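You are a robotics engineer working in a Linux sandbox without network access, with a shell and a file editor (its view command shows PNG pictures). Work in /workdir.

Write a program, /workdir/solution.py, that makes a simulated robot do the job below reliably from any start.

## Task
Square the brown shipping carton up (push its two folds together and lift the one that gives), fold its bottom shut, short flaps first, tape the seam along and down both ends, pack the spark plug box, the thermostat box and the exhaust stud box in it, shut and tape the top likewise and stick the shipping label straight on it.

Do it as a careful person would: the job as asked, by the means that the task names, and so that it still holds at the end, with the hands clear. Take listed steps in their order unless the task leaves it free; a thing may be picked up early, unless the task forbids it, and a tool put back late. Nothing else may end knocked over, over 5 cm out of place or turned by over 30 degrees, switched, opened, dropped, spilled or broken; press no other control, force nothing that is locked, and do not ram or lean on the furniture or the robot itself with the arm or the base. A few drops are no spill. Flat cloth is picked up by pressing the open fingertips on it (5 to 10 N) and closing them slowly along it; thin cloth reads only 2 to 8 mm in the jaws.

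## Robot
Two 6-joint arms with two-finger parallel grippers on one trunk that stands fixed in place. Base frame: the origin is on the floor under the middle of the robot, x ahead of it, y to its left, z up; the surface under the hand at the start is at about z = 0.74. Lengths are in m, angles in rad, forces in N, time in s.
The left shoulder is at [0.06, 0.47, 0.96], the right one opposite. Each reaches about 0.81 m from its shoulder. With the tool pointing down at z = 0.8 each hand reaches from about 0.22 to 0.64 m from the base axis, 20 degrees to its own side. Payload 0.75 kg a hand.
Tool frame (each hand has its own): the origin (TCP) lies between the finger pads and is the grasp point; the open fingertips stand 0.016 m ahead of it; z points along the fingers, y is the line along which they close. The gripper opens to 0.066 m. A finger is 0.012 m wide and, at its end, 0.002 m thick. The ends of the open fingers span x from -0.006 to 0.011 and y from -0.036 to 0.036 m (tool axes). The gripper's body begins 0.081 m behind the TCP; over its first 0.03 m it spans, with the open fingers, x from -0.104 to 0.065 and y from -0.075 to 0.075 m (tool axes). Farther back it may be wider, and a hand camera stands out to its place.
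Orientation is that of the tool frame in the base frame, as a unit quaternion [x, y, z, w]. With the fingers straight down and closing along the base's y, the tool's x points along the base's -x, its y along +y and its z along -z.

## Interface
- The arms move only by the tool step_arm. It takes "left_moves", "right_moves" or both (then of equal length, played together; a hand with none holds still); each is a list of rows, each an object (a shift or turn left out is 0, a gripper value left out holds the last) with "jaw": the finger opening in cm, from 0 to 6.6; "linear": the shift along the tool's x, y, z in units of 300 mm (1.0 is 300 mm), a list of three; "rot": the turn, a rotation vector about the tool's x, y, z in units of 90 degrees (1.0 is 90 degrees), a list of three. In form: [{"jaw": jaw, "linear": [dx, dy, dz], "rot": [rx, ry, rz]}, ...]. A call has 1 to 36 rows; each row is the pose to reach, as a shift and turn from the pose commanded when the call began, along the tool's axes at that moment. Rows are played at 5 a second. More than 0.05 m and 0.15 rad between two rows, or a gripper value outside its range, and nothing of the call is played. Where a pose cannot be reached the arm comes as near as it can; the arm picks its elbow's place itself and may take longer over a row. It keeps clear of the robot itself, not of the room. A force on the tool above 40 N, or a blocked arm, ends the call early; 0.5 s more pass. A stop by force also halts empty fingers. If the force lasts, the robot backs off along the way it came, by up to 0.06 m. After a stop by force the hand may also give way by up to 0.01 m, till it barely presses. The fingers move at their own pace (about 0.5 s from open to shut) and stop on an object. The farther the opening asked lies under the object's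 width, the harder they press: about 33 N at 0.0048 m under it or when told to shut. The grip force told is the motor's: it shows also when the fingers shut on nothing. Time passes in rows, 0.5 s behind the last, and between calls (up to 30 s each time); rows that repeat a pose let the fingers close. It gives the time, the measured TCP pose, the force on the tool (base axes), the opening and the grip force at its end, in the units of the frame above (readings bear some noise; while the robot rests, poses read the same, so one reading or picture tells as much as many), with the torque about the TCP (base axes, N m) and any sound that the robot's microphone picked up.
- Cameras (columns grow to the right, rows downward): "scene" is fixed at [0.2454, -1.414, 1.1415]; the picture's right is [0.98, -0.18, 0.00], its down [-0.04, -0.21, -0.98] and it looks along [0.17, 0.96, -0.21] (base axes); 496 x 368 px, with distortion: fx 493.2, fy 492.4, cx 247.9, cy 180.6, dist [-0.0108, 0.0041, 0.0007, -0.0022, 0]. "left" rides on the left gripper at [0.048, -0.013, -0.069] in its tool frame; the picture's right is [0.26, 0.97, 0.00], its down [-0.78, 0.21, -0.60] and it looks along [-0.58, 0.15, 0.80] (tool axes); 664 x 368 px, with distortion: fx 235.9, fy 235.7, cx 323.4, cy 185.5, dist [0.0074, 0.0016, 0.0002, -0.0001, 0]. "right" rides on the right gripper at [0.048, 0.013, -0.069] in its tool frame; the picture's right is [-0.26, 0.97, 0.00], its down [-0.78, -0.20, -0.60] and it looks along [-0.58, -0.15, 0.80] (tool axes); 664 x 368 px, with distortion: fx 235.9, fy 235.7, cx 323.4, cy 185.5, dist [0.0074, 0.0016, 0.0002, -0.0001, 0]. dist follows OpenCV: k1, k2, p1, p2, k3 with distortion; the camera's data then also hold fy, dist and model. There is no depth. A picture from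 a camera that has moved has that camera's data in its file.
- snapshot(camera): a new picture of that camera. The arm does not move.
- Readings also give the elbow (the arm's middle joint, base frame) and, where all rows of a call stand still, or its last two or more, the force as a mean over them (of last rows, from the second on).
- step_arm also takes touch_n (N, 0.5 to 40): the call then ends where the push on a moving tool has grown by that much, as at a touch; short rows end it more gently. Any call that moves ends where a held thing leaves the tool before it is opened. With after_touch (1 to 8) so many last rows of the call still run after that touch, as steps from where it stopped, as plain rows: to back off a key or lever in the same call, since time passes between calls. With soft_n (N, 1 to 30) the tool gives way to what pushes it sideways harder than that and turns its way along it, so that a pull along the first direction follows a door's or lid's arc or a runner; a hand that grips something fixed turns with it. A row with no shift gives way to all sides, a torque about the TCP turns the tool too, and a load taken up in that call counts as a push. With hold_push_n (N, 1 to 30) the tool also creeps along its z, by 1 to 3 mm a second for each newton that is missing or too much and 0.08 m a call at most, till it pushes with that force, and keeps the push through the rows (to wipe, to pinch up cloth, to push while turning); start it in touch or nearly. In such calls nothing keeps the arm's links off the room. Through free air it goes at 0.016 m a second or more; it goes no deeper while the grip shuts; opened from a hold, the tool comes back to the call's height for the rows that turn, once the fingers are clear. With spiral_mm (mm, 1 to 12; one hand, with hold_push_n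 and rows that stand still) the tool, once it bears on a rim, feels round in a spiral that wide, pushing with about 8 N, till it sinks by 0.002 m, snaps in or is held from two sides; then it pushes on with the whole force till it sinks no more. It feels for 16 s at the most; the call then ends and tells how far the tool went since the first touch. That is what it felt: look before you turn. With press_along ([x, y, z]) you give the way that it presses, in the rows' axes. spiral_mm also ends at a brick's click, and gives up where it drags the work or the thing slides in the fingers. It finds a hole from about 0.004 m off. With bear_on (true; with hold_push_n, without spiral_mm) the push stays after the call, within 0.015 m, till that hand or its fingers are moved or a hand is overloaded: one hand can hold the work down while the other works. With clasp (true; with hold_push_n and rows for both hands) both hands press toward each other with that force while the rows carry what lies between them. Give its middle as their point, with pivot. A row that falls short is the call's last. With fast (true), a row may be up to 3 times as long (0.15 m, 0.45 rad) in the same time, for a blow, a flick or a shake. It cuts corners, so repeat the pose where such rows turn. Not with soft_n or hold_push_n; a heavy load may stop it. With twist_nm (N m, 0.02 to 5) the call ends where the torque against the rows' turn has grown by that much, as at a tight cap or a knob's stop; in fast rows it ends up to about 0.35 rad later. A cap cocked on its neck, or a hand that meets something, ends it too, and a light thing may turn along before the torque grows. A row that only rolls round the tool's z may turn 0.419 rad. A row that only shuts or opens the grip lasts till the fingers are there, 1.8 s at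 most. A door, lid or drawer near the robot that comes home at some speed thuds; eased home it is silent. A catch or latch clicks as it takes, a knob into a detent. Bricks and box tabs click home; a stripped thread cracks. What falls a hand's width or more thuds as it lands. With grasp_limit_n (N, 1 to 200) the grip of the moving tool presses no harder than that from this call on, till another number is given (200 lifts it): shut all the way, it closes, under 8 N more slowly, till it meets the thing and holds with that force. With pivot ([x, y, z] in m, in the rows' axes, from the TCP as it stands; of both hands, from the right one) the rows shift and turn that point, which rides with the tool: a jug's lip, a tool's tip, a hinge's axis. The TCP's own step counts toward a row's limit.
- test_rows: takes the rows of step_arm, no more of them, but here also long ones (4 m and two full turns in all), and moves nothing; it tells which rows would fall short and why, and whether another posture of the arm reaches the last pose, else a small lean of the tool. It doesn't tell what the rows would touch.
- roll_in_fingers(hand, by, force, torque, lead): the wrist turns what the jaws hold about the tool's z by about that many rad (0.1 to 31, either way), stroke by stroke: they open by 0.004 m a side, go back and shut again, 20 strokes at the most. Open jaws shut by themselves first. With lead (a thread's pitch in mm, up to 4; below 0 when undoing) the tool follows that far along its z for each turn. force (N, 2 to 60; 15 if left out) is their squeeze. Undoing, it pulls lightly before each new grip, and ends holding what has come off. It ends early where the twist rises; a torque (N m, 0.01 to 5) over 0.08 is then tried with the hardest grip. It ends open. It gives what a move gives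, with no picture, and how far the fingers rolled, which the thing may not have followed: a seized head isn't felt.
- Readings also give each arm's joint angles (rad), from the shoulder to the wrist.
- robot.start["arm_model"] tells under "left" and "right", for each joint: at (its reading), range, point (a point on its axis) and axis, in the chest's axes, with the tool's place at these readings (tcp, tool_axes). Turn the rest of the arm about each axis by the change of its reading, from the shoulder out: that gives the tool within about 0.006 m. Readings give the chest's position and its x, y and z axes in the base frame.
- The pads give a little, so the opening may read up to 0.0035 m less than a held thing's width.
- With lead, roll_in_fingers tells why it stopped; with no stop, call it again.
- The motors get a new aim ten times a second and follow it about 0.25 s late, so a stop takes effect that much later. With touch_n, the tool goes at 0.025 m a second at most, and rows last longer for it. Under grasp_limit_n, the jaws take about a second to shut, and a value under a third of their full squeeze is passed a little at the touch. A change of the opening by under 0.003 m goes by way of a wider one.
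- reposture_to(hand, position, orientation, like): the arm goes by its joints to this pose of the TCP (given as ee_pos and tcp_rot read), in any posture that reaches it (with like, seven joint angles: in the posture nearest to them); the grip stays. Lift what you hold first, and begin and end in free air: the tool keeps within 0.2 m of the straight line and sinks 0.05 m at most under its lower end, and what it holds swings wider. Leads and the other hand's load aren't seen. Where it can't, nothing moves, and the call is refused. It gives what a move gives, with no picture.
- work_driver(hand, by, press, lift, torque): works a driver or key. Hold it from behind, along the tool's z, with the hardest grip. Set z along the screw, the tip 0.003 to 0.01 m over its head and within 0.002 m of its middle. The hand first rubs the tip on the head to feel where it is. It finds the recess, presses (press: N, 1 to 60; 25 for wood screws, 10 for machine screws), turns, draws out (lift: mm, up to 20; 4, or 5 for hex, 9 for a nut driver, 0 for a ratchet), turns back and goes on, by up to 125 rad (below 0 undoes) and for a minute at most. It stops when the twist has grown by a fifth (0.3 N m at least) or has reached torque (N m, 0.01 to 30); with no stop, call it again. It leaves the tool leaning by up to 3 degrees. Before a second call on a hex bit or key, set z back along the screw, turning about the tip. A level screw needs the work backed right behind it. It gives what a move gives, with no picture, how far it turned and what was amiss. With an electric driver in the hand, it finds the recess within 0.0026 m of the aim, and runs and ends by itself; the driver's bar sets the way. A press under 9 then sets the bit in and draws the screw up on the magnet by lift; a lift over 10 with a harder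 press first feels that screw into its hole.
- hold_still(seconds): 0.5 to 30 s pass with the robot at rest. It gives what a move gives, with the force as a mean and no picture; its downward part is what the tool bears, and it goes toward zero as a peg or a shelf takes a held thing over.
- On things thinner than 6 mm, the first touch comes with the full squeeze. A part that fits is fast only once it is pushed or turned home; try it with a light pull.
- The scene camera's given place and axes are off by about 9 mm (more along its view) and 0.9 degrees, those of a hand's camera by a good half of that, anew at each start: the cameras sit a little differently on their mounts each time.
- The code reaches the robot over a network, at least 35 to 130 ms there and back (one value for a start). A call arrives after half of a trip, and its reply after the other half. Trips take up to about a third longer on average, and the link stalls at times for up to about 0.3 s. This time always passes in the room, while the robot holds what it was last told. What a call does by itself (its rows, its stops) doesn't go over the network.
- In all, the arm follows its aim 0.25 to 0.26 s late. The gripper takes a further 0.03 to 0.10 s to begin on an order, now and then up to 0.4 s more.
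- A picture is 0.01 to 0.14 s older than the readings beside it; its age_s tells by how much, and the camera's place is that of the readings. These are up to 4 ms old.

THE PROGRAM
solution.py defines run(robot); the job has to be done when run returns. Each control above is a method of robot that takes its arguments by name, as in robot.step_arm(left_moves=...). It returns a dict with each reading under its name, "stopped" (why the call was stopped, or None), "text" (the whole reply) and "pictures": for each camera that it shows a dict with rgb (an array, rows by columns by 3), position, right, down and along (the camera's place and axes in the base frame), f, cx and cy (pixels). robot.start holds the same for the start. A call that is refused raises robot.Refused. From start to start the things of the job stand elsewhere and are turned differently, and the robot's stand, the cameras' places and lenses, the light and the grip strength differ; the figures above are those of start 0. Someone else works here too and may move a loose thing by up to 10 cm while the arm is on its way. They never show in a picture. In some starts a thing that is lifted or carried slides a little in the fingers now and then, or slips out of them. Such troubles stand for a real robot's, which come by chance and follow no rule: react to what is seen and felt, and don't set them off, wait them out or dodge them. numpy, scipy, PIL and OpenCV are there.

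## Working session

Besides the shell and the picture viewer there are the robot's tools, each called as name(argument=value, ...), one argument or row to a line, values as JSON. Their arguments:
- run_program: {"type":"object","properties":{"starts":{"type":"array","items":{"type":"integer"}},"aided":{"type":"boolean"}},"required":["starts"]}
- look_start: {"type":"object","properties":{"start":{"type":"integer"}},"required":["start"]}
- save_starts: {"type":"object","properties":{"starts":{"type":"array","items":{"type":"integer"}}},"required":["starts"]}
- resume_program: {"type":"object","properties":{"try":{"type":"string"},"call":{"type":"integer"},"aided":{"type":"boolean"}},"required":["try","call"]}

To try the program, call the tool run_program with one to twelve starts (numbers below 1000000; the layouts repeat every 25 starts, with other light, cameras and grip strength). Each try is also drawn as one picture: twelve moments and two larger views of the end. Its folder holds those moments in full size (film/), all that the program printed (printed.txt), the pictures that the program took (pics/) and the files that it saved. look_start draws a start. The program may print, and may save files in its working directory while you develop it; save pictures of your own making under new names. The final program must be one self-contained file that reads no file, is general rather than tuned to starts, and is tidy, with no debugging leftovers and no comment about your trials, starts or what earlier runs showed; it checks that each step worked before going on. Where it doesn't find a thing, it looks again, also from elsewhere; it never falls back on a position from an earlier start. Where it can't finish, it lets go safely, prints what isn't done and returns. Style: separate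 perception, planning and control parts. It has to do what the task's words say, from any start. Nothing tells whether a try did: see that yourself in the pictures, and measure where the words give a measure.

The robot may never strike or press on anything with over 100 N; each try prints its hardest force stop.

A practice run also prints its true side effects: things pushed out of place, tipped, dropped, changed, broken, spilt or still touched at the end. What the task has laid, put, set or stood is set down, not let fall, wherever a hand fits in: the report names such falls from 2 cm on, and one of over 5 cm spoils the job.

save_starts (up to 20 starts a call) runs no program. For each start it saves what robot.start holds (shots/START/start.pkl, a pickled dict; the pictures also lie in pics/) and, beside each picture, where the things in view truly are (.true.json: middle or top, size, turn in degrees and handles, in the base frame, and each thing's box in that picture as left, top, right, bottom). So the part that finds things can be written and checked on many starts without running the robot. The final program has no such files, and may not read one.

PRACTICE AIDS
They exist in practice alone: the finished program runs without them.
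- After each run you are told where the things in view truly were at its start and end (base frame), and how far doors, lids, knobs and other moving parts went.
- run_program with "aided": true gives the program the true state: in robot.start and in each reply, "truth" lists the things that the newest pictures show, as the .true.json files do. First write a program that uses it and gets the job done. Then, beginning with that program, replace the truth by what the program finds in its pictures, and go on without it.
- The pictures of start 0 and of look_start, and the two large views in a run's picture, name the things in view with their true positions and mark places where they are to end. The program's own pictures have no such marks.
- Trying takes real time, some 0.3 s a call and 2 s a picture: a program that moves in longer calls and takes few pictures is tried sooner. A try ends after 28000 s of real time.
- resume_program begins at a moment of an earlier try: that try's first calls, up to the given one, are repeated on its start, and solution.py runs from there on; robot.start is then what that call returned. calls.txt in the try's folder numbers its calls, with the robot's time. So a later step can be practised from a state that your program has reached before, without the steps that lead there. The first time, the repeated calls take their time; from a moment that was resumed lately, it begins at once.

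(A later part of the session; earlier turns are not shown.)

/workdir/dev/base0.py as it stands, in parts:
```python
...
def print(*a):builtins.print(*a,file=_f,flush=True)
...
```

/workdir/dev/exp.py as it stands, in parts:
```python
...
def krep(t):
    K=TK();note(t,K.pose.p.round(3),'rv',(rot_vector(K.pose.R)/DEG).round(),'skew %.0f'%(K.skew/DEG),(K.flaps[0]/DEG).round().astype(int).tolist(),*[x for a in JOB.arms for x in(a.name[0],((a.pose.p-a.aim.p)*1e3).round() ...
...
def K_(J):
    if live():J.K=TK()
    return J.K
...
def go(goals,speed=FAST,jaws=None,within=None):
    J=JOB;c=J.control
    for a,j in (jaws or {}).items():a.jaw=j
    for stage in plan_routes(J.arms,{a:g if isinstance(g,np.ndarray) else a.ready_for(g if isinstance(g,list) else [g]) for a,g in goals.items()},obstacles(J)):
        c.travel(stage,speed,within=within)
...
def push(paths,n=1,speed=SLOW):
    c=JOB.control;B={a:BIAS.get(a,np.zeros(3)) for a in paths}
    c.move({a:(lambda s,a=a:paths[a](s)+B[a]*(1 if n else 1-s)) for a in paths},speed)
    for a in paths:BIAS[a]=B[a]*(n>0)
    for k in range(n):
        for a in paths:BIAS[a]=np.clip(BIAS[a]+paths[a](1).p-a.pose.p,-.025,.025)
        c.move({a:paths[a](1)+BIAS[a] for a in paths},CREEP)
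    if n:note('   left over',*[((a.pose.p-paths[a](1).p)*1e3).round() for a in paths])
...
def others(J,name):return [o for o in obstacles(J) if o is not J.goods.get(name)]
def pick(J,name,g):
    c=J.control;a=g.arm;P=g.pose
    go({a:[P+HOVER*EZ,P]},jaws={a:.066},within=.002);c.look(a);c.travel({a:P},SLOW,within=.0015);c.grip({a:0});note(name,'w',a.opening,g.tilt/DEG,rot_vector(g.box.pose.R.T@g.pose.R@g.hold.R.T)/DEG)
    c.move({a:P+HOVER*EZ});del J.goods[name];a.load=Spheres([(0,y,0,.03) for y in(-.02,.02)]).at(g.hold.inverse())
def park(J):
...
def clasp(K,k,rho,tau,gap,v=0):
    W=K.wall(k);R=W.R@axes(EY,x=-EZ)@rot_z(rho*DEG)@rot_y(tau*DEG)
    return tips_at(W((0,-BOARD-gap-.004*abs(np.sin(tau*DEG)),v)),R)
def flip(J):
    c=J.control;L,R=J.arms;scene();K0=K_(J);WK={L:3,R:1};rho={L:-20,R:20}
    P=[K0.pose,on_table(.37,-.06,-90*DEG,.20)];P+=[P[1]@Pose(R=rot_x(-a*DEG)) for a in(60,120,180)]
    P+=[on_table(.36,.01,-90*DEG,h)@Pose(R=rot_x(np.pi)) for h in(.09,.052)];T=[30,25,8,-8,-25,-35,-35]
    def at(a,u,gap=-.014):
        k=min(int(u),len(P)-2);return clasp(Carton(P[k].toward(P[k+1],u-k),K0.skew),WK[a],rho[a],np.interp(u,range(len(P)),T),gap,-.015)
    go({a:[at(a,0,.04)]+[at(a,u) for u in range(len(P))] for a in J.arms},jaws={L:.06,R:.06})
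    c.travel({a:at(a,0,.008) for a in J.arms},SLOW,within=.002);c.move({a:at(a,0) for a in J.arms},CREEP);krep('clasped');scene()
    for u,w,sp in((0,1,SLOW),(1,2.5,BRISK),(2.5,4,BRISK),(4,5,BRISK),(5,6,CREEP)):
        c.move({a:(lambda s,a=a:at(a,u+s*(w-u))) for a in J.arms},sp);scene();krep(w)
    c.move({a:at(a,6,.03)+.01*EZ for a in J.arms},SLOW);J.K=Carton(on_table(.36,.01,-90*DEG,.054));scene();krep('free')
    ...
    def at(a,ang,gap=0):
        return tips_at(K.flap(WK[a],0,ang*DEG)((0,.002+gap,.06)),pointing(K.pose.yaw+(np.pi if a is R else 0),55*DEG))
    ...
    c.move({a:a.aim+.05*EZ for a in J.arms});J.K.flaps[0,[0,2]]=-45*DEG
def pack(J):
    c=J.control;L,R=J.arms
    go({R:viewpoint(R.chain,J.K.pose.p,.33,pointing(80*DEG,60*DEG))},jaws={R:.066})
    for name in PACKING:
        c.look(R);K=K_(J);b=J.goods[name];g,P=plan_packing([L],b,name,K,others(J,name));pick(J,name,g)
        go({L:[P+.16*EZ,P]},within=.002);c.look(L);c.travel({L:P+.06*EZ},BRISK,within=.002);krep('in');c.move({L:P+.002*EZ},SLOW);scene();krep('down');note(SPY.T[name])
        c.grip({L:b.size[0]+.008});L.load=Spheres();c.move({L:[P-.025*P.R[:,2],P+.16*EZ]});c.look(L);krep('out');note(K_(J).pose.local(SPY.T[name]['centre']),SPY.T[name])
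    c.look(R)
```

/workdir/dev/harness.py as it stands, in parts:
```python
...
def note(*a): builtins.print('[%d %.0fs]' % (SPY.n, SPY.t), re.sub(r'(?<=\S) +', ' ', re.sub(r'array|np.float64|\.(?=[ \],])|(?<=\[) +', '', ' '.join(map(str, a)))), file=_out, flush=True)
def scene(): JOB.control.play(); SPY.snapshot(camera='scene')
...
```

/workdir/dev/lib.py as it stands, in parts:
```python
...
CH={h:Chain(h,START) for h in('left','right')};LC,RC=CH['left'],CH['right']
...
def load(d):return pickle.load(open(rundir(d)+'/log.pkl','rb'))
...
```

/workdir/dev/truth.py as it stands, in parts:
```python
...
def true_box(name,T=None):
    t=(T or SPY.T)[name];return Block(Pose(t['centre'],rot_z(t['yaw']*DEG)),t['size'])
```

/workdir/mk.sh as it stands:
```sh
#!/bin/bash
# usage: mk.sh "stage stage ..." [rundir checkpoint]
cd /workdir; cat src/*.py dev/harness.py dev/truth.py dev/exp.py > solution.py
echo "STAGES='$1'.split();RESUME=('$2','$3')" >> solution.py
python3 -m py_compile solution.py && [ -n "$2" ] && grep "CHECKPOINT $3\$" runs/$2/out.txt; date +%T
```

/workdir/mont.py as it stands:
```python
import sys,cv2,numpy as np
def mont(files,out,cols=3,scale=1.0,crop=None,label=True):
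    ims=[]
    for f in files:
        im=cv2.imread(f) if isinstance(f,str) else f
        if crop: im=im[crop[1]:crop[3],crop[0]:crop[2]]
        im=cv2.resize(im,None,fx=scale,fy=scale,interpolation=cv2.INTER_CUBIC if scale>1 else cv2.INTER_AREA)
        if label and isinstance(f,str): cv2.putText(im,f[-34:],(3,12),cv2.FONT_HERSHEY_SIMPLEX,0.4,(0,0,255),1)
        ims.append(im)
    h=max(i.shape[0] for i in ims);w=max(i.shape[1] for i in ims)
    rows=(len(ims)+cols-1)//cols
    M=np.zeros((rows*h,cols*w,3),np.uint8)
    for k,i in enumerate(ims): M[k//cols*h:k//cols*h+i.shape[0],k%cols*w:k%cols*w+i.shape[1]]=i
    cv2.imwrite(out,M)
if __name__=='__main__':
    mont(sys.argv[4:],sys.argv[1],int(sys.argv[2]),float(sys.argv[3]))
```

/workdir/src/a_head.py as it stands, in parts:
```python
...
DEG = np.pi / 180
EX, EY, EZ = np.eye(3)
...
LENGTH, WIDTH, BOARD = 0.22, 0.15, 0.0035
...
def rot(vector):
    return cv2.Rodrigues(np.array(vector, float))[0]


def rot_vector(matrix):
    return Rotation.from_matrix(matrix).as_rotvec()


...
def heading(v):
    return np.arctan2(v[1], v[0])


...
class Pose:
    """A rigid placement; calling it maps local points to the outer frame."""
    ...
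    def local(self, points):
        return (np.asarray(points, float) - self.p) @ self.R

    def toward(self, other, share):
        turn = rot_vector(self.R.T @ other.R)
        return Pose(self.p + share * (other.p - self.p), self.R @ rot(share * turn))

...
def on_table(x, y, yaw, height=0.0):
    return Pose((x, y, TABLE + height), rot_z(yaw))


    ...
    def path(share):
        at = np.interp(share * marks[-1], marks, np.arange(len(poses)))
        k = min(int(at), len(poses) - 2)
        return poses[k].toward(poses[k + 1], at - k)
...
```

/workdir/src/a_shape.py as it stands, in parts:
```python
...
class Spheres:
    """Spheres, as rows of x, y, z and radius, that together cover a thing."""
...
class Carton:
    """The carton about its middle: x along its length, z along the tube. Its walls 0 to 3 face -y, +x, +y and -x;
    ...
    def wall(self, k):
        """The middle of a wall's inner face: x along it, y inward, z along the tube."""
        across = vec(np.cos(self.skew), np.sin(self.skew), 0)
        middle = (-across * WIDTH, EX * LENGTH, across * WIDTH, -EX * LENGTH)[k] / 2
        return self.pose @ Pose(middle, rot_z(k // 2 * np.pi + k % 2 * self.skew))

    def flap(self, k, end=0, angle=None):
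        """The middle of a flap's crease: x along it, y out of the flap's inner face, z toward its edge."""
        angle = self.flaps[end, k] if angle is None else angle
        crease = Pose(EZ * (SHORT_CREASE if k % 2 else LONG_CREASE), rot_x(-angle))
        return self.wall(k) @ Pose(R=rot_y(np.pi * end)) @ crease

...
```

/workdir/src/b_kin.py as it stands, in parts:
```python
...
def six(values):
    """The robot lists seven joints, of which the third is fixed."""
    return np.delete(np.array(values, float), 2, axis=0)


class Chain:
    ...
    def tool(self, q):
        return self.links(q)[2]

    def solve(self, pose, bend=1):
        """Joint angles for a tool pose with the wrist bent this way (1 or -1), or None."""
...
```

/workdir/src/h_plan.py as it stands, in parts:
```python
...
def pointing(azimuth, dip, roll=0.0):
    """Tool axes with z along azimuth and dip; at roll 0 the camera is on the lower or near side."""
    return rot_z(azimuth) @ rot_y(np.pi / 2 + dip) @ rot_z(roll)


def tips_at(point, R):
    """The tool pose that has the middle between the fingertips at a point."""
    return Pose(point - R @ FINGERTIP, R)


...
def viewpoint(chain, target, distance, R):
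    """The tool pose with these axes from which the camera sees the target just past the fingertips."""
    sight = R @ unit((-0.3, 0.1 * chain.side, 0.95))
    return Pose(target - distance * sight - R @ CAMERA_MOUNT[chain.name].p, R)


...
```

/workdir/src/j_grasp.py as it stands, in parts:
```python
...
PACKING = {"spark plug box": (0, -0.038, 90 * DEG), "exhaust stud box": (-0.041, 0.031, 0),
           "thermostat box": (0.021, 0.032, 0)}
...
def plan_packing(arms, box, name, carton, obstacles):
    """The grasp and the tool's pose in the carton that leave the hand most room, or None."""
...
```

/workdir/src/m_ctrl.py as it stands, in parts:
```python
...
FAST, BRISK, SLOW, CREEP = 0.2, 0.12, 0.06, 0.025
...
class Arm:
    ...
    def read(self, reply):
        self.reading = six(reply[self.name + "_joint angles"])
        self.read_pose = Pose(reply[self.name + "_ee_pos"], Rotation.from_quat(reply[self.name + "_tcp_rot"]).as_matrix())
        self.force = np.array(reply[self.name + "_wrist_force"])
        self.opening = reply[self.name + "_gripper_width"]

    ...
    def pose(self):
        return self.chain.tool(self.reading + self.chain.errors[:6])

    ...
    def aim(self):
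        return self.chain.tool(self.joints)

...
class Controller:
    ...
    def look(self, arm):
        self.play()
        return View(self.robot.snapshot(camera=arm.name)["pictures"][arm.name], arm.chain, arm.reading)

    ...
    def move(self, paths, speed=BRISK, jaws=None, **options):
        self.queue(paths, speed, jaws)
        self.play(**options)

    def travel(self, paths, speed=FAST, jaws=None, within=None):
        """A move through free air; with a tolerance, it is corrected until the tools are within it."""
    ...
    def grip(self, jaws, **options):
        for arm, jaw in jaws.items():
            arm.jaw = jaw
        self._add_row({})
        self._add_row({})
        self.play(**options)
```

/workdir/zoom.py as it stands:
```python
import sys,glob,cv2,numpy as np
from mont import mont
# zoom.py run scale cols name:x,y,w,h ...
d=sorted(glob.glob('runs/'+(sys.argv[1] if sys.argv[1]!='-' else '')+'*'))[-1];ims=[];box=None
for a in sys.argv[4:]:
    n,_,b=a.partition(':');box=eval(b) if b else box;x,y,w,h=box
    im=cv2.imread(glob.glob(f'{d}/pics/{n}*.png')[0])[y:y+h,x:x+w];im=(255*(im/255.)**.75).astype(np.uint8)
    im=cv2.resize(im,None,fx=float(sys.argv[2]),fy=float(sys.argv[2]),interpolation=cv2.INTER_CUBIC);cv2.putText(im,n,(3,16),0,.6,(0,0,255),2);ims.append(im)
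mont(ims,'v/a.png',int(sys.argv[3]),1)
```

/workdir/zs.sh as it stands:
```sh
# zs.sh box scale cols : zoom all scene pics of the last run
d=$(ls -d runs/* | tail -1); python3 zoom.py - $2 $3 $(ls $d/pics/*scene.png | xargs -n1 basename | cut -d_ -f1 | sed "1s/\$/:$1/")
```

View /workdir/v/a.png

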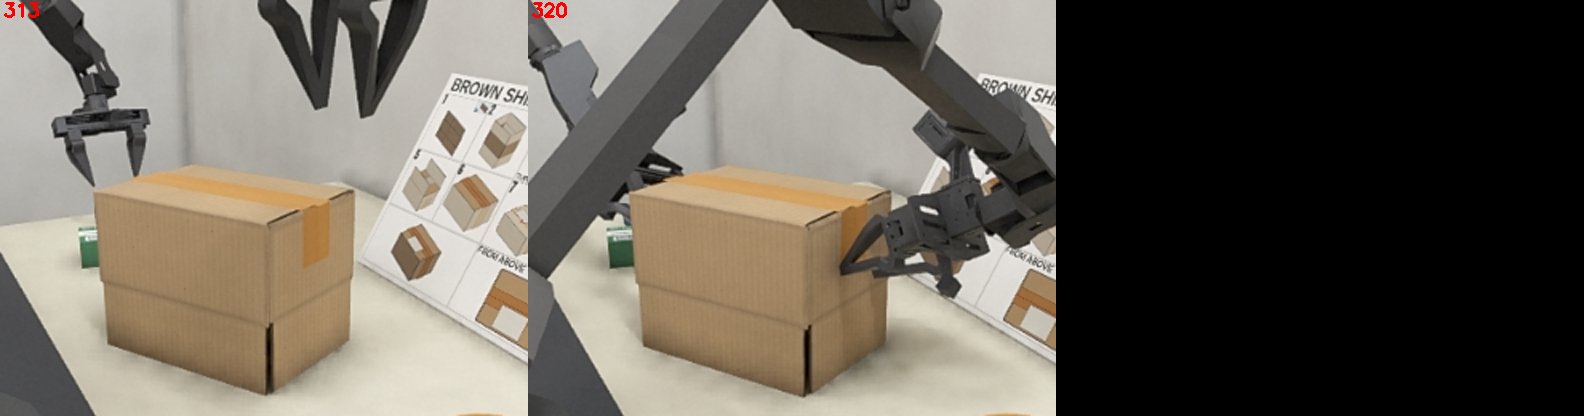

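```bash
cd /workdir && cat dev/lib.py; cat > dev/lg.py <<'E'
import sys,glob,pickle,numpy as np
np.set_printoptions(suppress=True,linewidth=200)
d=sorted(glob.glob('/workdir/runs/'+(sys.argv[1] if sys.argv[1]!='-' else '')+'*'))[-1]
a,b=int(sys.argv[2]),int(sys.argv[3])
for e in pickle.load(open(d+'/log.pkl','rb')):
    if a<=e['n']<=b and e['kind']!='snapshot':
        s=e['state']
        print(e['n'],e['kind'][:4],len(e['args'].get('left_moves',[])),*[x for n in (sys.argv[4:] or ('left','right')) for x in(n[0],np.degrees(np.delete(s[n+'_joint angles'],2)).round().astype(int),np.round(s[n+'_wrist_force']).astype(int),((np.delete(s[n+'_joint angles'],2)+e['errors'][n][:6]-e['aim'][n])*1e3).round().astype(int))])
E
python3 dev/lg.py - 255 262
```

```text
import pickle,glob,sys,os,time
sys.path.insert(0,'/workdir')
from mont import mont
exec(compile(''.join(open(f).read() for f in sorted(glob.glob('/workdir/src/*.py'))),'/workdir/solution.py','exec'))
np.set_printoptions(precision=4,suppress=True,linewidth=220)
def note(*a):print(*a)
START=pickle.load(open('/workdir/shots/0/start.pkl','rb'))
CH={h:Chain(h,START) for h in('left','right')};LC,RC=CH['left'],CH['right']
def rundir(d):return sorted(glob.glob(f'/workdir/runs/{d}*'))[0] if not os.path.isdir(f'/workdir/runs/{d}') else f'/workdir/runs/{d}'
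def load(d):return pickle.load(open(rundir(d)+'/log.pkl','rb'))
def truth(r):return {x['name'].replace('brown shipping ','').replace('carton ',''):x for x in r.get('truth',[])}
class Fixed:
    white=None;name='scene'
    def __init__(s,p):
        U,_,V=np.linalg.svd(np.c_[p['right'],p['down'],p['along']]);s.P=Pose(p['position'],U@V);s.white=vec(0.03,-.15)
    def camera(s,r,e=None):return s.P
def views(d,scene=False):
    L=load(d);ch={h:Chain(h,START) for h in CH};o=[];T={}
    for h in ch:ch[h].errors=L[-1]['errors'][h];ch[h].white=L[-1]['white'][h]
    for e in L:
        T={**T,**{k:dict(x,n=e['n']) for k,x in truth(e['r']).items()}}
        for h,p in e['r']['pictures'].items():
            if h=='scene' and not scene:continue
            v=View(p,Fixed(p),None) if h=='scene' else View(p,ch[h],six(e['state'][h+'_joint angles']))
            v.n=e['n'];v.T=T;v.state=e['state'];v.raw=p['rgb'];v.chains=ch;o.append(v)
    return o
def img(v,s=1,g=.8):return cv2.resize((255*(v.raw[...,::-1]/255.)**g).astype(np.uint8),None,fx=s,fy=s,interpolation=cv2.INTER_CUBIC)
def draw(im,v,P,col=(0,0,255),closed=True,pose=None):
    s=im.shape[1]/v.size[0];cv2.polylines(im,[np.round(np.clip((v.project(P,pose)+.5)*s-.5,-1e4,1e4)*16).astype(np.int32)],closed,col,1,cv2.LINE_AA,4)
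def drawblock(im,v,b,col=(0,0,255)):
    c=b.corners
    for f in([0,1,3,2],[4,5,7,6],[0,1,5,4],[2,3,7,6]):draw(im,v,c[f],col)
exec(open('/workdir/dev/truth.py').read())
def feas(ch,poses):
    o=[]
    for b in(1,-1):
        Q=[ch.solve(p,b) for p in poses]
        if any(q is None for q in Q):o.append('%d: fail %s'%(b,''.join('x' if q is None else '.' for q in Q)));continue
        Q=np.array(Q);sp=[np.linalg.norm(ch.links(q)[1]-ch.shoulder) for q in Q]
        o.append('%d: span %.2f-%.2f '%(b,min(sp),max(sp))+' '.join('%d..%d'%(a,c) for a,c in zip(Q.min(0)[3:]/DEG,Q.max(0)[3:]/DEG))+' jump %d'%(np.abs(np.diff(Q,axis=0)).max()/DEG if len(Q)>1 else 0))
    return ' | '.join(o)
def steps(d):
    T={}
    for e in load(d):
        T={**T,**{k:dict(x,n=e['n']) for k,x in truth(e['r']).items()}};e['T']=T
        e['tool']={h:CH[h].tool(six(e['state'][h+'_joint angles'])+e['errors'][h][:6]) for h in CH}
        yield e
255 hold 0 l [  0  15 123  41  48  65] [  1  -1 -10] [-4 -2 -3  1 -5  1] r [  8 -21 109   2  85  -9] [4 0 0] [ -4 -21 -12   7   7 -10]
257 step 23 l [  49   23  127  145   36 -135] [ 3 -1  4] [ -5   4  -3 -13 -21   8] r [   9   50   70   53   98 -112] [-21  -3   4] [ 0  1 -2 -4  3 -2]
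258 step 5 l [  50   26  121  144   33 -133] [-7 10  4] [-1  1  4 -2 -8 -6] r [  12   47   73   54   94 -112] [22  5 -7] [  0 -23  -9  -5   1   1]
259 step 1 l [  50   26  120  144   33 -133] [-5  9  5] [ 1  4 -2  8 -6 -2] r [  12   48   74   55   94 -112] [4 0 5] [ 0 -4  6  0 -5  1]
260 step 1 l [  50   26  120  143   34 -132] [-2  0 -9] [  1   4  -3 -14   1  13] r [  12   48   74   55   94 -112] [4 1 4] [ 0 -2  8  2 -6  1]
261 step 1 l [  50   26  120  144   34 -133] [  9 -10  -7] [  1  -1   0  10   4 -11] r [  12   48   74   55   94 -112] [4 1 4] [ 0 -2  8  2 -6  1]
262 step 7 l [  51   27  117  142   32 -130] [ 2 -2  1] [ -6 -14  23   4   6 -11] r [  12   47   75   54   92 -112] [-2 -2  0] [-53  -7  -8 -28   0 -14]
```

```bash
cd /workdir && cat dev/kp.py; cat > dev/kp2.py <<'E'
exec(open('/workdir/dev/lib.py').read())
def jac(ch,q):
    P=ch.tool(q);J=np.zeros((6,6))
    for j in range(6):
        Q=ch.tool(q+np.eye(6)[j]*1e-5);J[:3,j]=(Q.p-P.p)/1e-5;J[3:,j]=rot_vector(Q.R@P.R.T)/1e-5
    return J
X=[]
for d in sorted(glob.glob('/workdir/runs/0[0-3]*')):
    try:L=load(os.path.basename(d))
    except Exception:continue
    if not L or L[0]['n']!=1:continue
    st=pickle.load(open('/workdir/shots/%d/start.pkl'%int(d.split('start')[1]),'rb'))
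    C={h:Pose(st[h+'_ee_pos'],Rotation.from_quat(st[h+'_tcp_rot']).as_matrix()) for h in CH}
    for e in L:
        if e['kind']=='reposture_to' or e['r'].get('stopped'):break
        if e['kind']!='step_arm':continue
        for h in CH:
            m=e['args'].get(h+'_moves')
            if m:C[h]=C[h]@Pose(np.array(m[-1].get('linear',[0,0,0]))*.3,rot(np.array(m[-1].get('rot',[0,0,0]))*np.pi/2))
            q=six(e['state'][h+'_joint angles']);qc=CH[h].solve(C[h],np.sign(q[4]))
            if qc is None:continue
            X.append((d,h,qc-q,jac(CH[h],q).T@np.r_[e['state'][h+'_wrist_force'],e['state'][h+'_torque']],q))
import collections
G=collections.defaultdict(list)
for x in X:G[x[:2]].append(x[2:])
for k,v in G.items():
    if len(v)<15:continue
    D,T,Q=map(np.array,zip(*v));print(k[0][-12:],k[1],len(v),' '.join('%.0f(%.2f)'%(np.polyfit(D[:,j],T[:,j],1)[0],np.std(T[:,j]-np.polyval(np.polyfit(D[:,j],T[:,j],1),D[:,j]))) for j in range(6)),'| tau',np.abs(T).max(0).round(1))
E
python3 dev/kp2.py
```

```text
exec(open('/workdir/dev/lib.py').read())
def jac(ch,q):
    P=ch.tool(q);J=[]
    for j in range(6):
        Q=ch.tool(q+1e-5*np.eye(6)[j]);J.append(np.r_[Q.p-P.p,rot_vector(Q.R@P.R.T)]/1e-5)
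    return np.array(J).T
h=sys.argv[2] if len(sys.argv)>2 else 'right'
for e in steps(sys.argv[1]):
    if e['kind']!='step_arm' or e['n']<int(sys.argv[3]) or e['n']>int(sys.argv[4]):continue
    s=e['state'];q=six(s[h+'_joint angles']);tau=jac(CH[h],q).T@np.r_[s[h+'_wrist_force'],s[h+'_torque']]
    print(e['n'],tau.round(2),((q+e['errors'][h][:6]-e['aim'][h])*1e3).round(),np.degrees(q).round(1))
/006_start14 left 15 -18(0.73) -25(0.94) -254(2.44) -5(0.22) -28(2.20) 0(0.06) | tau [1.7 2.  5.8 0.4 4.1 0.1]
/006_start14 right 15 -22(0.71) 55(0.49) -456(2.22) -7(0.46) 282(2.06) -6(0.03) | tau [2.1 2.7 6.4 1.2 4.9 0.1]
```

```bash
cd /workdir && python3 dev/kp.py 038 left 226 262 | tail -22;python3 dev/kp.py 038 right 255 262; python3 dev/kp.py 034 right 158 185 | tail -20
```

```text
234 [ 0.78  4.34  2.42  0.1   0.18 -0.05] [ 1.  1.  2. -0. -1. -2.] [ 27.3  24.  102.    3.6  55.1 -60.7]
236 [ 0.37 -1.39 -1.17  0.07 -0.04 -0.04] [ -7.   2.  -3.   5.   3. -15.] [ 26.8  30.7 103.3   3.9  47.2 -61.4]
237 [-0.24 -0.31  1.45  0.02  0.88  0.06] [-7.  4. -3. -4.  1.  3.] [ 26.8  30.8 103.3   3.4  47.1 -60.4]
238 [-0.07  3.4   2.74  0.01  0.24  0.05] [-4. -2. -4. -5.  0.  5.] [ 27.   23.3 101.4   3.3  56.  -60.3]
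240 [ 0.34  1.3   5.38 -0.32  4.5  -0.06] [ -1.   5. -13.  -6.  10.   0.] [ 35.5  54.6  51.1  13.4  49.9 158.8]
242 [-0.35 -4.55 -0.83 -0.12  1.37  0.1 ] [  0. -10.  -9.  -2.   6.   0.] [ 35.6  58.9  52.   14.7  43.9 157.3]
243 [ 0.23 -7.42 -2.04 -0.39  1.52  0.2 ] [  0. -10.  -8.  -2.   1.   2.] [ 35.6  58.9  52.1  14.7  43.6 157.4]
244 [ -0.21 -12.86  -9.34  -0.28  -2.24   0.04] [  0. -13.  -1.  -2.  -8.   0.] [ 35.6  58.7  52.5  14.7  43.1 157.3]
245 [ 1.76 -8.54 -1.   -0.59  3.08 -0.25] [  0. -12.  -4.   5.   3. -12.] [ 35.6  58.8  52.3  15.1  43.7 156.6]
246 [ 0.36 -9.61 -2.72 -0.17  1.75 -0.07] [  0. -12.  -6.   3.   4. -12.] [ 35.6  58.8  52.2  15.   43.8 156.6]
247 [-0.1   6.34  4.04 -0.3   0.96  0.06] [  0.  15. -13.   3.  12.  -2.] [ 35.6  55.2  51.1  13.9  50.  158.7]
248 [ 0.13 -1.05 -1.76  0.45 -0.28 -0.06] [ 3. 20.  6. 11. -0.  2.] [  0.   17.4 123.3  42.5  48.   64.1]
249 [ 0.52  4.28  3.27 -0.73 -0.25  0.08] [-2.  2.  3.  4.  2. -9.] [ -0.3  16.4 123.1  42.1  48.1  63.5]
251 [-0.29 -6.68  0.28 -0.    3.11 -0.01] [ -2. -18.  -4.  -3.  12.  18.] [ -0.3  24.2 123.3  48.4  41.6  55.8]
252 [-0.08 -1.85 -1.05  0.2   0.46 -0.06] [-2.  5. -2.  7. -7. -1.] [ -0.3  25.5 123.4  49.   40.5  54.7]
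253 [ 0.25  2.83  2.   -0.46 -0.43  0.05] [-4.  1. -1.  1. -5. -1.] [ -0.4  15.6 122.7  41.4  48.5  64.7]
257 [-0.76 -2.68 -2.68  0.38  1.1  -0.05] [ -5.   4.  -3. -13. -21.   8.] [  48.8   22.5  127.4  145.    35.6 -135.4]
258 [ 0.16 -0.96  2.74 -0.36  0.17  0.04] [-1.  1.  4. -2. -8. -6.] [  50.2   25.7  120.7  143.8   33.  -132.8]
259 [-0.21 -1.51  1.89 -0.3  -0.18 -0.08] [ 1.  4. -2.  8. -6. -2.] [  50.3   25.9  120.4  144.4   33.1 -132.6]
260 [ 0.44  4.84  3.62 -0.39 -1.72  0.07] [  1.   4.  -3. -14.   1.  13.] [  50.3   25.9  120.3  143.1   33.5 -131.7]
261 [-1.05  2.73 -1.96  0.43 -0.89 -0.05] [  1.  -1.   0.  10.   4. -11.] [  50.3   25.6  120.5  144.5   33.7 -133.1]
262 [-0.22 -0.61 -0.98  0.12  0.17 -0.02] [ -6. -14.  23.   4.   6. -11.] [  50.6   27.3  116.7  142.4   31.5 -130.3]
257 [ 3.47 -0.    4.29 -1.24  3.58  0.07] [ 0.  1. -2. -4.  3. -2.] [   9.1   50.1   70.4   52.7   97.8 -112.4]
258 [-3.55  1.49 -4.07  0.65 -4.28 -0.02] [  0. -23.  -9.  -5.   1.   1.] [  12.5   47.1   73.2   54.5   94.4 -111.8]
259 [-0.63 -2.34 -1.78  0.84  0.16  0.02] [ 0. -4.  6.  0. -5.  1.] [  12.5   48.2   74.1   54.8   94.1 -111.8]
260 [-0.24 -1.89 -1.55  0.77  0.08  0.07] [ 0. -2.  8.  2. -6.  1.] [  12.5   48.3   74.2   54.9   94.  -111.8]
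261 [-0.43 -2.13 -1.52  0.79  0.23  0.05] [ 0. -2.  8.  2. -6.  1.] [  12.5   48.3   74.2   54.9   94.  -111.8]
262 [-0.54  0.22  0.59 -0.41  0.23 -0.07] [-53.  -7.  -8. -28.  -0. -14.] [  11.8   47.2   75.    54.5   92.2 -112.1]
160 [-1.95  6.96  6.41 -0.53 -2.29 -0.6 ] [-15.   3.   3.   9. -11. -58.] [ 37.3 -12.1 118.4 151.4 -19.5  23.1]
161 [-1.9   7.36  6.89 -0.53 -2.4  -0.55] [-15.   5.   7.  -1.  -9. -41.] [ 37.3 -13.2 114.5 157.  -24.1  17.4]
162 [-0.46  6.4   6.15  0.5  -1.73  0.08] [ -3.  -3.   6.  10.  -0. -10.] [ 39.  -13.9 111.7 156.3 -27.2  18.7]
163 [-1.38  4.51  6.18  0.48 -2.28  0.18] [-1. -4.  6.  6. -3. -1.] [ 40.1 -14.  110.5 155.5 -28.8  20. ]
164 [-1.8   2.46  6.72  0.66 -2.97  0.15] [ -6.  -3.  10.  19.  10. -12.] [ 44.1 -12.9 110.1 148.3 -30.5  27. ]
166 [-0.3  -5.47 -5.58 -0.76  0.97  0.03] [ -5. -20.  -9.   3.   7. -12.] [ 46.7 -12.5 111.8 138.6 -29.6  35.4]
167 [-2.16 -2.89  0.66 -0.36 -1.46 -0.1 ] [-12. -20. -11.   9.   8. -37.] [ 54.2  -9.3 108.5 132.2 -35.1  43.9]
170 [-1.08 -3.61 -1.36 -0.57 -0.52 -0.14] [-10. -20. -13.   8.   8. -30.] [ 54.3  -9.3 108.4 132.1 -35.1  44.3]
171 [-0.84 -3.99 -2.06 -0.61 -0.28 -0.07] [-10. -19. -15.   8.   7. -30.] [ 54.3  -9.2 108.3 132.1 -35.2  44.3]
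172 [-1.23 -3.38 -1.82 -0.62 -0.35 -0.09] [ -9. -19. -15.   8.   7. -30.] [ 54.4  -9.2 108.3 132.1 -35.2  44.3]
173 [-0.9  -3.16 -1.56 -0.54 -0.3  -0.08] [ -9. -19. -15.   8.   7. -30.] [ 54.4  -9.2 108.3 132.1 -35.2  44.3]
174 [-1.26 -3.88 -2.35 -0.75 -0.26 -0.09] [ -9. -19. -15.   8.   7. -30.] [ 54.4  -9.2 108.3 132.1 -35.2  44.3]
175 [-0.89 -3.57 -2.19 -0.66 -0.14 -0.1 ] [ -9. -19. -15.   8.   7. -30.] [ 54.4  -9.2 108.3 132.1 -35.2  44.3]
176 [-0.83 -3.86 -2.46 -0.7  -0.08 -0.07] [ -9. -17. -15.   8.   7. -30.] [ 54.4  -9.1 108.3 132.1 -35.2  44.3]
177 [-1.24 -3.44 -1.86 -0.63 -0.35 -0.06] [ -9. -17. -15.   8.   7. -30.] [ 54.4  -9.1 108.3 132.1 -35.2  44.3]
178 [-1.59 -3.41 -1.82 -0.7  -0.45 -0.04] [ -9. -17. -15.   8.   7. -28.] [ 54.4  -9.1 108.3 132.1 -35.2  44.4]
179 [-0.86 -3.73 -2.33 -0.7  -0.08 -0.08] [ -9. -17. -15.   8.   7. -28.] [ 54.4  -9.1 108.3 132.1 -35.2  44.4]
181 [-2.37 -3.18  0.79 -0.42 -1.93 -0.25] [ -5. -20.  -7. -10.   4. -21.] [ 64.4  -2.9 102.1 124.3 -45.5  50.7]
182 [-2.98 -2.46  2.32 -0.19 -3.02 -0.39] [ -9. -14.  -9.  -8.   0. -38.] [ 74.6   8.8  89.6 119.3 -59.5  49. ]
183 [-4.49 -1.2   3.65  0.31 -4.54 -0.48] [ -4. -15.   8.  -5.   4. -37.] [ 84.9  30.4  64.6 114.4 -77.2  37.3]
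```

```bash
cd /workdir && python3 - <<'E'
import re
s=open('dev/exp.py').read()
s=s.replace("def at(a,u,gap=-.014):","def at(a,u,gap=-.007):")
s=s.replace("c.move({a:at(a,0) for a in J.arms},CREEP);krep('clasped');scene()","\n    for g in(.002,-.001,-.004,-.007):c.move({a:at(a,0,g) for a in J.arms},CREEP);krep(g)\n    scene()").replace("within=.002);\n","within=.002)\n")
open('dev/exp.py','w').write(s)
E
./mk.sh "park flip splay pack" 038_start14 park && python3 dev/dry.py
```

```text
[255 408s] CHECKPOINT park
23:55:47
ck flip 276
ck splay 287
ck pack 332
22s] cpu 1.7
[332 123s] CHECKPOINT pack
```

resume_program(
  try="038_start14",
  call=255,
  aided=true,
)

```text
start 14: the program ran to its end; ended at 480 s after 48 calls; force stops 0; side effects: pc plugs was dropped, not set down; spark plug box was let fall 12 cm into its place; picture: runs/039_start14/film.png
truly, at the start (base frame, m): brown shipping carton middle [0.38, -0.102, 0.742], turned -72.0 degrees; spark plug box middle [0.412, 0.134, 0.76], turned -172.0 degrees; brown shipping carton inside top [0.338, -0.117, 0.818], turned -72.0 degrees; thermostat box middle [0.337, 0.244, 0.76], turned -13.0 degrees; exhaust stud box middle [0.561, 0.061, 0.755], turned 36.0 degrees; shipping label middle [0.55, 0.197, 0.815], turned -88.0 degrees; brown shipping carton left wall middle [0.369, -0.069, 0.748], turned to 2.0 degrees (shut 90.0, open 0.0); brown shipping carton left bottom flap middle [0.288, -0.096, 0.748], turned to 0.0 degrees (shut 90.0, open 0.0); brown shipping carton front bottom flap middle [0.296, -0.131, 0.742], turned to 0.0 degrees (shut 90.0, open 0.0); brown shipping carton left top flap middle [0.449, -0.042, 0.748], turned to 0.0 degrees (shut 90.0,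 open 0.0); brown shipping carton front top flap middle [0.464, -0.074, 0.742], turned to 0.0 degrees (shut 90.0, open 0.0); brown shipping carton back wall middle [0.427, -0.245, 0.751], turned to 178.0 degrees (shut 90.0, open 0.0); brown shipping carton back bottom flap middle [0.343, -0.273, 0.751], turned to 0.0 degrees (shut 90.0, open 0.0); brown shipping carton back top flap middle [0.512, -0.216, 0.751], turned to 0.0 degrees (shut 90.0, open 0.0); brown shipping carton right wall middle [0.439, -0.278, 0.744], turned to 2.0 degrees (shut 90.0, open 0.0); brown shipping carton right bottom flap middle [0.358, -0.305, 0.744], turned to -0.0 degrees (shut 90.0, open 0.0)
truly, at the end (base frame, m): brown shipping carton middle [0.434, 0.016, 0.792], turned -89.0 degrees; spark plug box middle [0.431, 0.233, 0.76], turned -13.0 degrees; thermostat box middle [0.337, 0.244, 0.76], turned -13.0 degrees; exhaust stud box middle [0.4, 0.38, 0.755], turned 1.0 degrees; shipping label middle [0.55, 0.197, 0.815], turned -88.0 degrees; brown shipping carton right top flap middle [0.359, -0.1, 0.877], turned to -0.0 degrees (shut 90.0, open 0.0); brown shipping carton left top flap middle [0.355, 0.123, 0.877], turned to 0.0 degrees (shut 90.0, open 0.0); brown shipping carton right wall middle [0.359, -0.1, 0.792], turned to 87.4 degrees (shut 90.0, open 0.0); brown shipping carton back top flap middle [0.249, 0.007, 0.865], turned to -54.9 degrees (shut 90.0, open 0.0); brown shipping carton left wall middle [0.355, 0.123, 0.792], turned to 87.4 degrees (shut 90.0, open 0.0); brown shipping carton front top flap middle [0.464, 0.016, 0.867], turned to -51.4 degrees (shut 90.0, open 0.0); brown shipping carton back wall middle [0.28, 0.007, 0.792], turned to 92.6 degrees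 (shut 90.0, open 0.0); label feeder middle [0.583, 0.198, 0.777], turned -88.0 degrees; brown shipping carton right bottom flap middle [0.357, -0.062, 0.746], turned to 89.9 degrees (shut 90.0, open 0.0); brown shipping carton left bottom flap middle [0.357, 0.085, 0.746], turned to 89.9 degrees (shut 90.0, open 0.0); brown shipping carton back bottom flap middle [0.318, 0.008, 0.742], turned to 90.0 degrees (shut 90.0, open 0.0)
truly, parts that move: brown shipping carton left wall turns from 90 (shut) to 0 (open) degrees: 2 at the start, 2 to 87.4 on the way, 87.4 at the end; brown shipping carton left bottom flap turns from 90 (shut) to 0 (open) degrees: 0 at the start, 0 to 89.9 on the way, 89.9 at the end; brown shipping carton front bottom flap turns from 90 (shut) to 0 (open) degrees: 0 at the start, 0 to 90.3 on the way, 90.2 at the end; brown shipping carton left top flap turns from 90 (shut) to 0 (open) degrees: 0 at the start, 0 to 0 on the way, 0 at the end; brown shipping carton front top flap turns from 90 (shut) to 0 (open) degrees: 0 at the start, -98.8 to 0.3 on the way, -51.4 at the end; brown shipping carton back wall turns from 90 (shut) to 0 (open) degrees: 178 at the start, 92.6 to 178 on the way, 92.6 at the end; brown shipping carton back bottom flap turns from 90 (shut) to 0 (open) degrees: 0 at the start, 0 to 90.3 on the way, 90 at the end; brown shipping carton back top flap turns from 90 (shut) to 0 (open) degrees: 0 at the start, -106.3 to 1.8 on the way, -54.9 at the end
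ck flip 277
ck splay 290
Blocked('stopped in row 10 (left hand): the held thing left the tool; the commanded pose i
```

```bash
cd /workdir && cat $(ls -d runs/*|tail -1)/out.txt|cut -c1-190; ./zs.sh 60,30,330,260 1.15 4
```

```text
[260 416s] 0.002 [0.388 -0.098 0.866] rv [-0 -0 -61] skew 87 [90, 90, 90, 90] l [-0 -0 -1] [-8 14 6] r [1 -1 0] [22 3 -9]
[261 417s] -0.001 [0.389 -0.1 0.866] rv [0 0 -61] skew 87 [90, 90, 90, 90] l [-1 1 -2] [-12 18 7] r [3 -5 0] [25 -1 -9]
[262 418s] -0.004 [0.389 -0.101 0.866] rv [0 0 -61] skew 87 [90, 90, 90, 90] l [-2 2 -1] [-14 22 9] r [5 -9 0] [22 -5 -7]
[263 418s] -0.007 [0.391 -0.102 0.866] rv [-0 0 -61] skew 87 [90, 90, 90, 90] l [-2 3 -1] [-15 28 10] r [9 -14 1] [27 -8 -7]
[266 422s] 1 [0.374 -0.06 0.934] rv [-1 1 -91] skew 87 [90, 90, 90, 90] l [5 9 -6] [-14 20 3] r [5 -9 -4] [16 -11 -8]
[268 428s] 2.5 [0.378 -0.059 0.934] rv [-71 71 -69] skew 87 [90, 90, 90, 90] l [9 9 -3] [12 11 -12] r [8 -8 -3] [11 -16 -11]
[270 433s] 4 [0.372 -0.06 0.933] rv [-2 1 -90] skew 93 [1, 0, 0, 0] l [7 10 -5] [-15 20 0] r [4 -9 -2] [-13 -15 2]
[272 435s] 5 [0.359 0.011 0.822] rv [-2 2 -90] skew 93 [1, 0, 0, 0] l [4 10 -4] [4 10 5] r [4 -9 -4] [-13 -20 4]
[274 438s] 6 [0.361 0.011 0.792] rv [-0 -0 -90] skew 93 [1, 0, 0, 0] l [5 10 2] [-16 25 16] r [6 -7 4] [-14 -26 16]
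[276 440s] free [0.361 0.011 0.793] rv [-0 -0 -90] skew 93 [1, 0, 0, 0] l [1 1 2] [11 -6 -10] r [-1 1 -1] [13 6 -10]
[276 440s] cpu 0.4
[277 441s] CHECKPOINT flip
[284 455s] -50 [0.358 0.009 0.793] rv [-0 -0 -90] skew 93 [-39, 0, -47, 0] l [-1 -5 6] [-21 14 4] r [11 -1 10] [8 2 10]
[286 458s]    left over [-0 -0 5] [0 2 2]
[287 458s] -100 [0.357 0.01 0.793] rv [-0 -0 -90] skew 93 [-106, 0, -99, 0] l [1 -5 14] [18 -15 -1] r [6 4 10] [5 4 10]
[289 461s] -20 [0.357 0.011 0.793] rv [-0 -0 -89] skew 93 [-55, 0, -51, 0] l [1 1 1] [20 -14 -2] r [1 1 1] [-9 -13 -1]
[290 463s] cpu 0.5
[290 463s] CHECKPOINT splay
[298 475s] spark plug box w 0.0476 10.0 [0 0 0]
[300 480s] !! heard thud
[300 480s] !! stopped in row 10 (left hand) the held thing left the tool; the commanded pose is now the measured one
[300 480s] Traceback play:1062 < move:1066 < travel:1070 < go:1224 < pack:1287 
 Blocked('stopped in row 10 (left hand): the held thing left the tool; the commanded pose is now the measured one')
```

View /workdir/v/a.png

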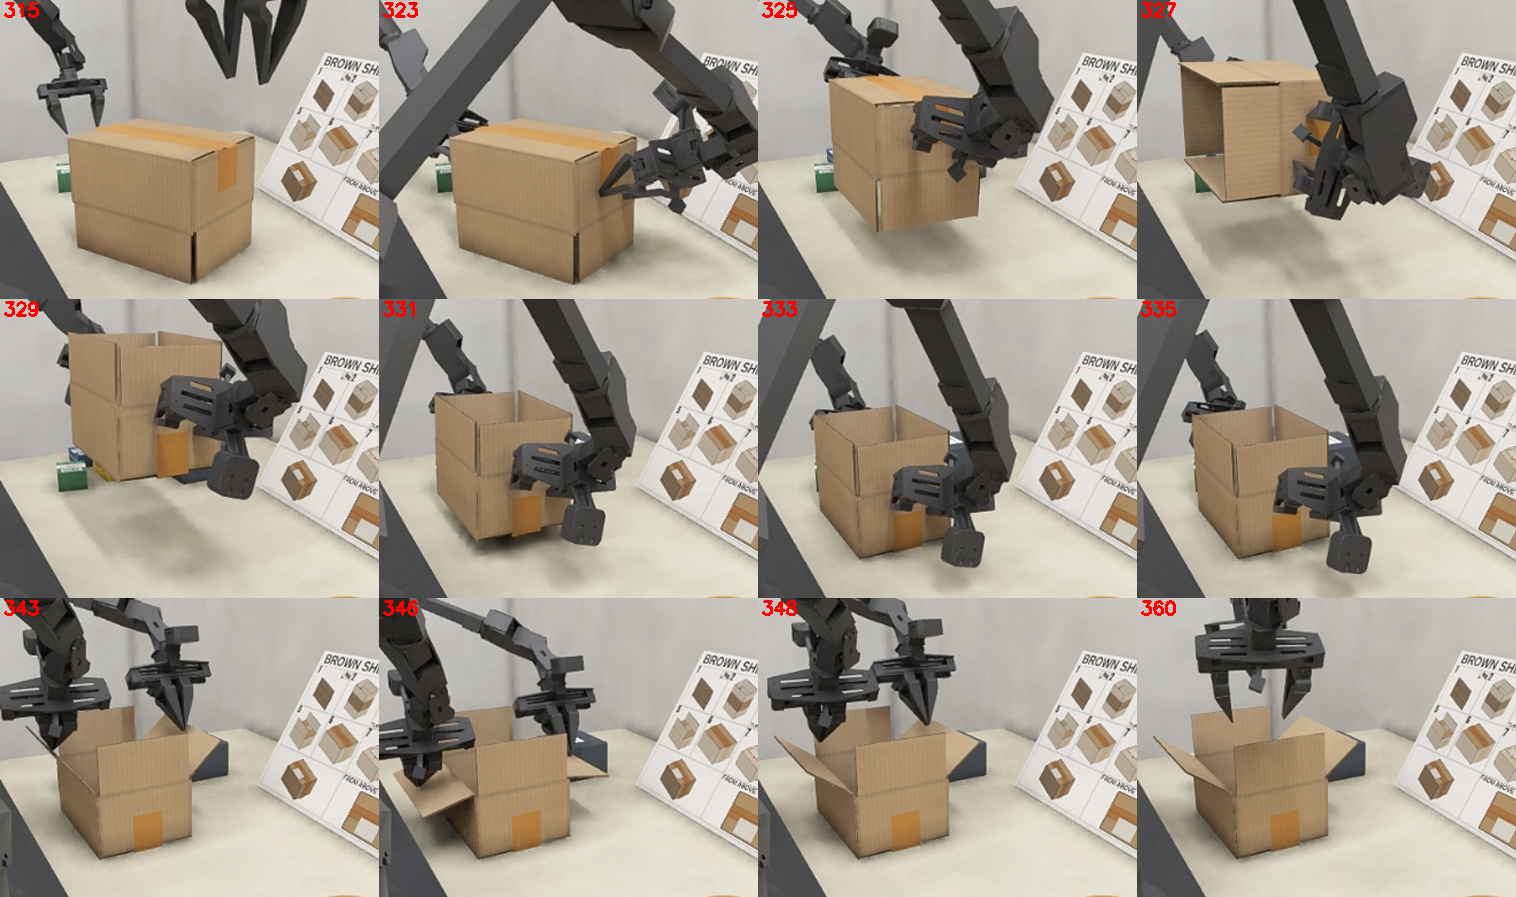

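```bash
cd /workdir && python3 - <<'E'
s=open('dev/exp.py').read()
s=s[:s.index('def pack(J):')]
s+='''def pack(J):
    c=J.control;L,R=J.arms
    go({R:viewpoint(R.chain,J.K.pose.p,.33,pointing(80*DEG,60*DEG))},jaws={R:.066})
    for name in PACKING:
      for attempt in range(4):
        c.look(R);K=K_(J);b=J.goods[name];g,P=plan_packing([L],b,name,K,others(J,name))
        try:
            pick(J,name,g)
            go({L:[P+.16*EZ,P]},within=.002);c.look(L);c.travel({L:P+.06*EZ},BRISK,within=.002);c.move({L:P+.002*EZ},SLOW);scene();krep('down')
        except Blocked:
            L.load=Spheres();J.goods[name]=b;go({L:[g.pose+.2*EZ]},jaws={L:.066});c.look(L);J.goods[name]=true_box(name);note(SPY.T[name]);continue
        c.grip({L:b.size[0]+.008});L.load=Spheres();c.move({L:[P-.025*P.R[:,2],P+.16*EZ]});c.look(L);krep('out');note(K_(J).pose.local(SPY.T[name]['centre']),SPY.T[name]['yaw']);break
    c.look(R)
def shorts(J):
    c=J.control;L,R=J.arms;K0=K_(J);WK={L:3,R:1}
    def hand(a,ang,gap=0):
        K=K0;W=K.wall(WK[a])
        r=np.interp(ang,[0,45,90,150],[.055,.055,.04,.034]);dip=np.interp(ang,[0,90,130],[45,70,85])
        return tips_at(K.flap(WK[a],0,ang*DEG)((0,-BOARD-.002-gap,r)),pointing(heading(W.R[:,1]),dip*DEG,-a.chain.side*90*DEG))
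    go({a:[hand(a,0,.035),hand(a,90),hand(a,158)] for a in J.arms},jaws={L:.002,R:.002})
    c.travel({a:hand(a,0,gap=.01) for a in J.arms},SLOW,within=.002)
    A=[0,90,158,70]
    for p,q in zip(A,A[1:]):
        push({a:(lambda s,a=a:hand(a,p+s*(q-p))) for a in J.arms},2 if q>p else 0);krep(q)
    c.move({a:a.aim-.06*a.aim.R[:,2] for a in J.arms});scene();krep('end');J.K.flaps[0,[1,3]]=88*DEG
def carry(J,P1):
    c=J.control;L,R=J.arms;scene();K0=K_(J);WK={L:3,R:1};rho={L:-10,R:20};P1=Pose((*P1.p[:2],K0.pose.p[2]+.003),P1.R)
    def at(a,s,gap=-.003):return clasp(Carton(K0.pose.toward(P1,s),K0.skew),WK[a],rho[a],35,gap,-.005)
    go({a:[at(a,0,.04),at(a,0),at(a,1),at(a,1,.03)] for a in J.arms},jaws={L:.06,R:.06})
    c.travel({a:at(a,0,.01) for a in J.arms},SLOW,within=.002);c.move({a:at(a,0) for a in J.arms},CREEP);krep('clasped')
    c.move({a:(lambda s,a=a:at(a,s)) for a in J.arms},SLOW);scene();krep('moved')
    c.move({a:at(a,1,.03) for a in J.arms},SLOW);J.K.pose=P1;krep('free')
def turnA(J):carry(J,on_table(.36,.01,-75*DEG))
def toB(J):carry(J,on_table(.38,-.175,-69*DEG))
def longs(J):
    c=J.control;L,R=J.arms;scene();K=K_(J);WK={L:2,R:0};az=K.pose.yaw
    def hand(a,ang,gap=0):
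        RR=pointing(az-np.interp(ang,[0,70],[22,10])*DEG,40*DEG,-90*DEG) if a is L else pointing(az+90*DEG,60*DEG)
        return tips_at(K.flap(WK[a],0,ang*DEG)((0,-BOARD-.005-gap,np.interp(ang,[-60,-45,0],[.09,.075,.058]))),RR)
    a0=-60 if K.flaps[0,0]<-.3 else -10
    go({a:[hand(a,a0)+.05*EZ,hand(a,a0),hand(a,0),hand(a,100)] for a in J.arms},jaws={L:.002,R:.066})
    c.travel({a:hand(a,a0) for a in J.arms},SLOW,within=.002);scene()
    A=[a0,-35,0,45,100,40]
    for p,q in zip(A,A[1:]):
        c.move({a:(lambda s,a=a:hand(a,p+s*(q-p))) for a in J.arms},SLOW);krep(q)
        if q in(-35,100):scene()
    c.move({a:a.aim+.04*EZ for a in J.arms});J.K.flaps[0,[0,2]]=40*DEG;scene();krep('left')
'''
open('dev/exp.py','w').write(s)
E
./mk.sh "splay pack shorts turnA longs toB" 039_start14 splay && python3 dev/dry.py
```

```text
[290 463s] CHECKPOINT splay
00:00:46
ck pack 335
ck shorts 347
ck turnA 354
ck longs 368
ck toB 375
133s] cpu 0.5
[375 133s] CHECKPOINT toB
```

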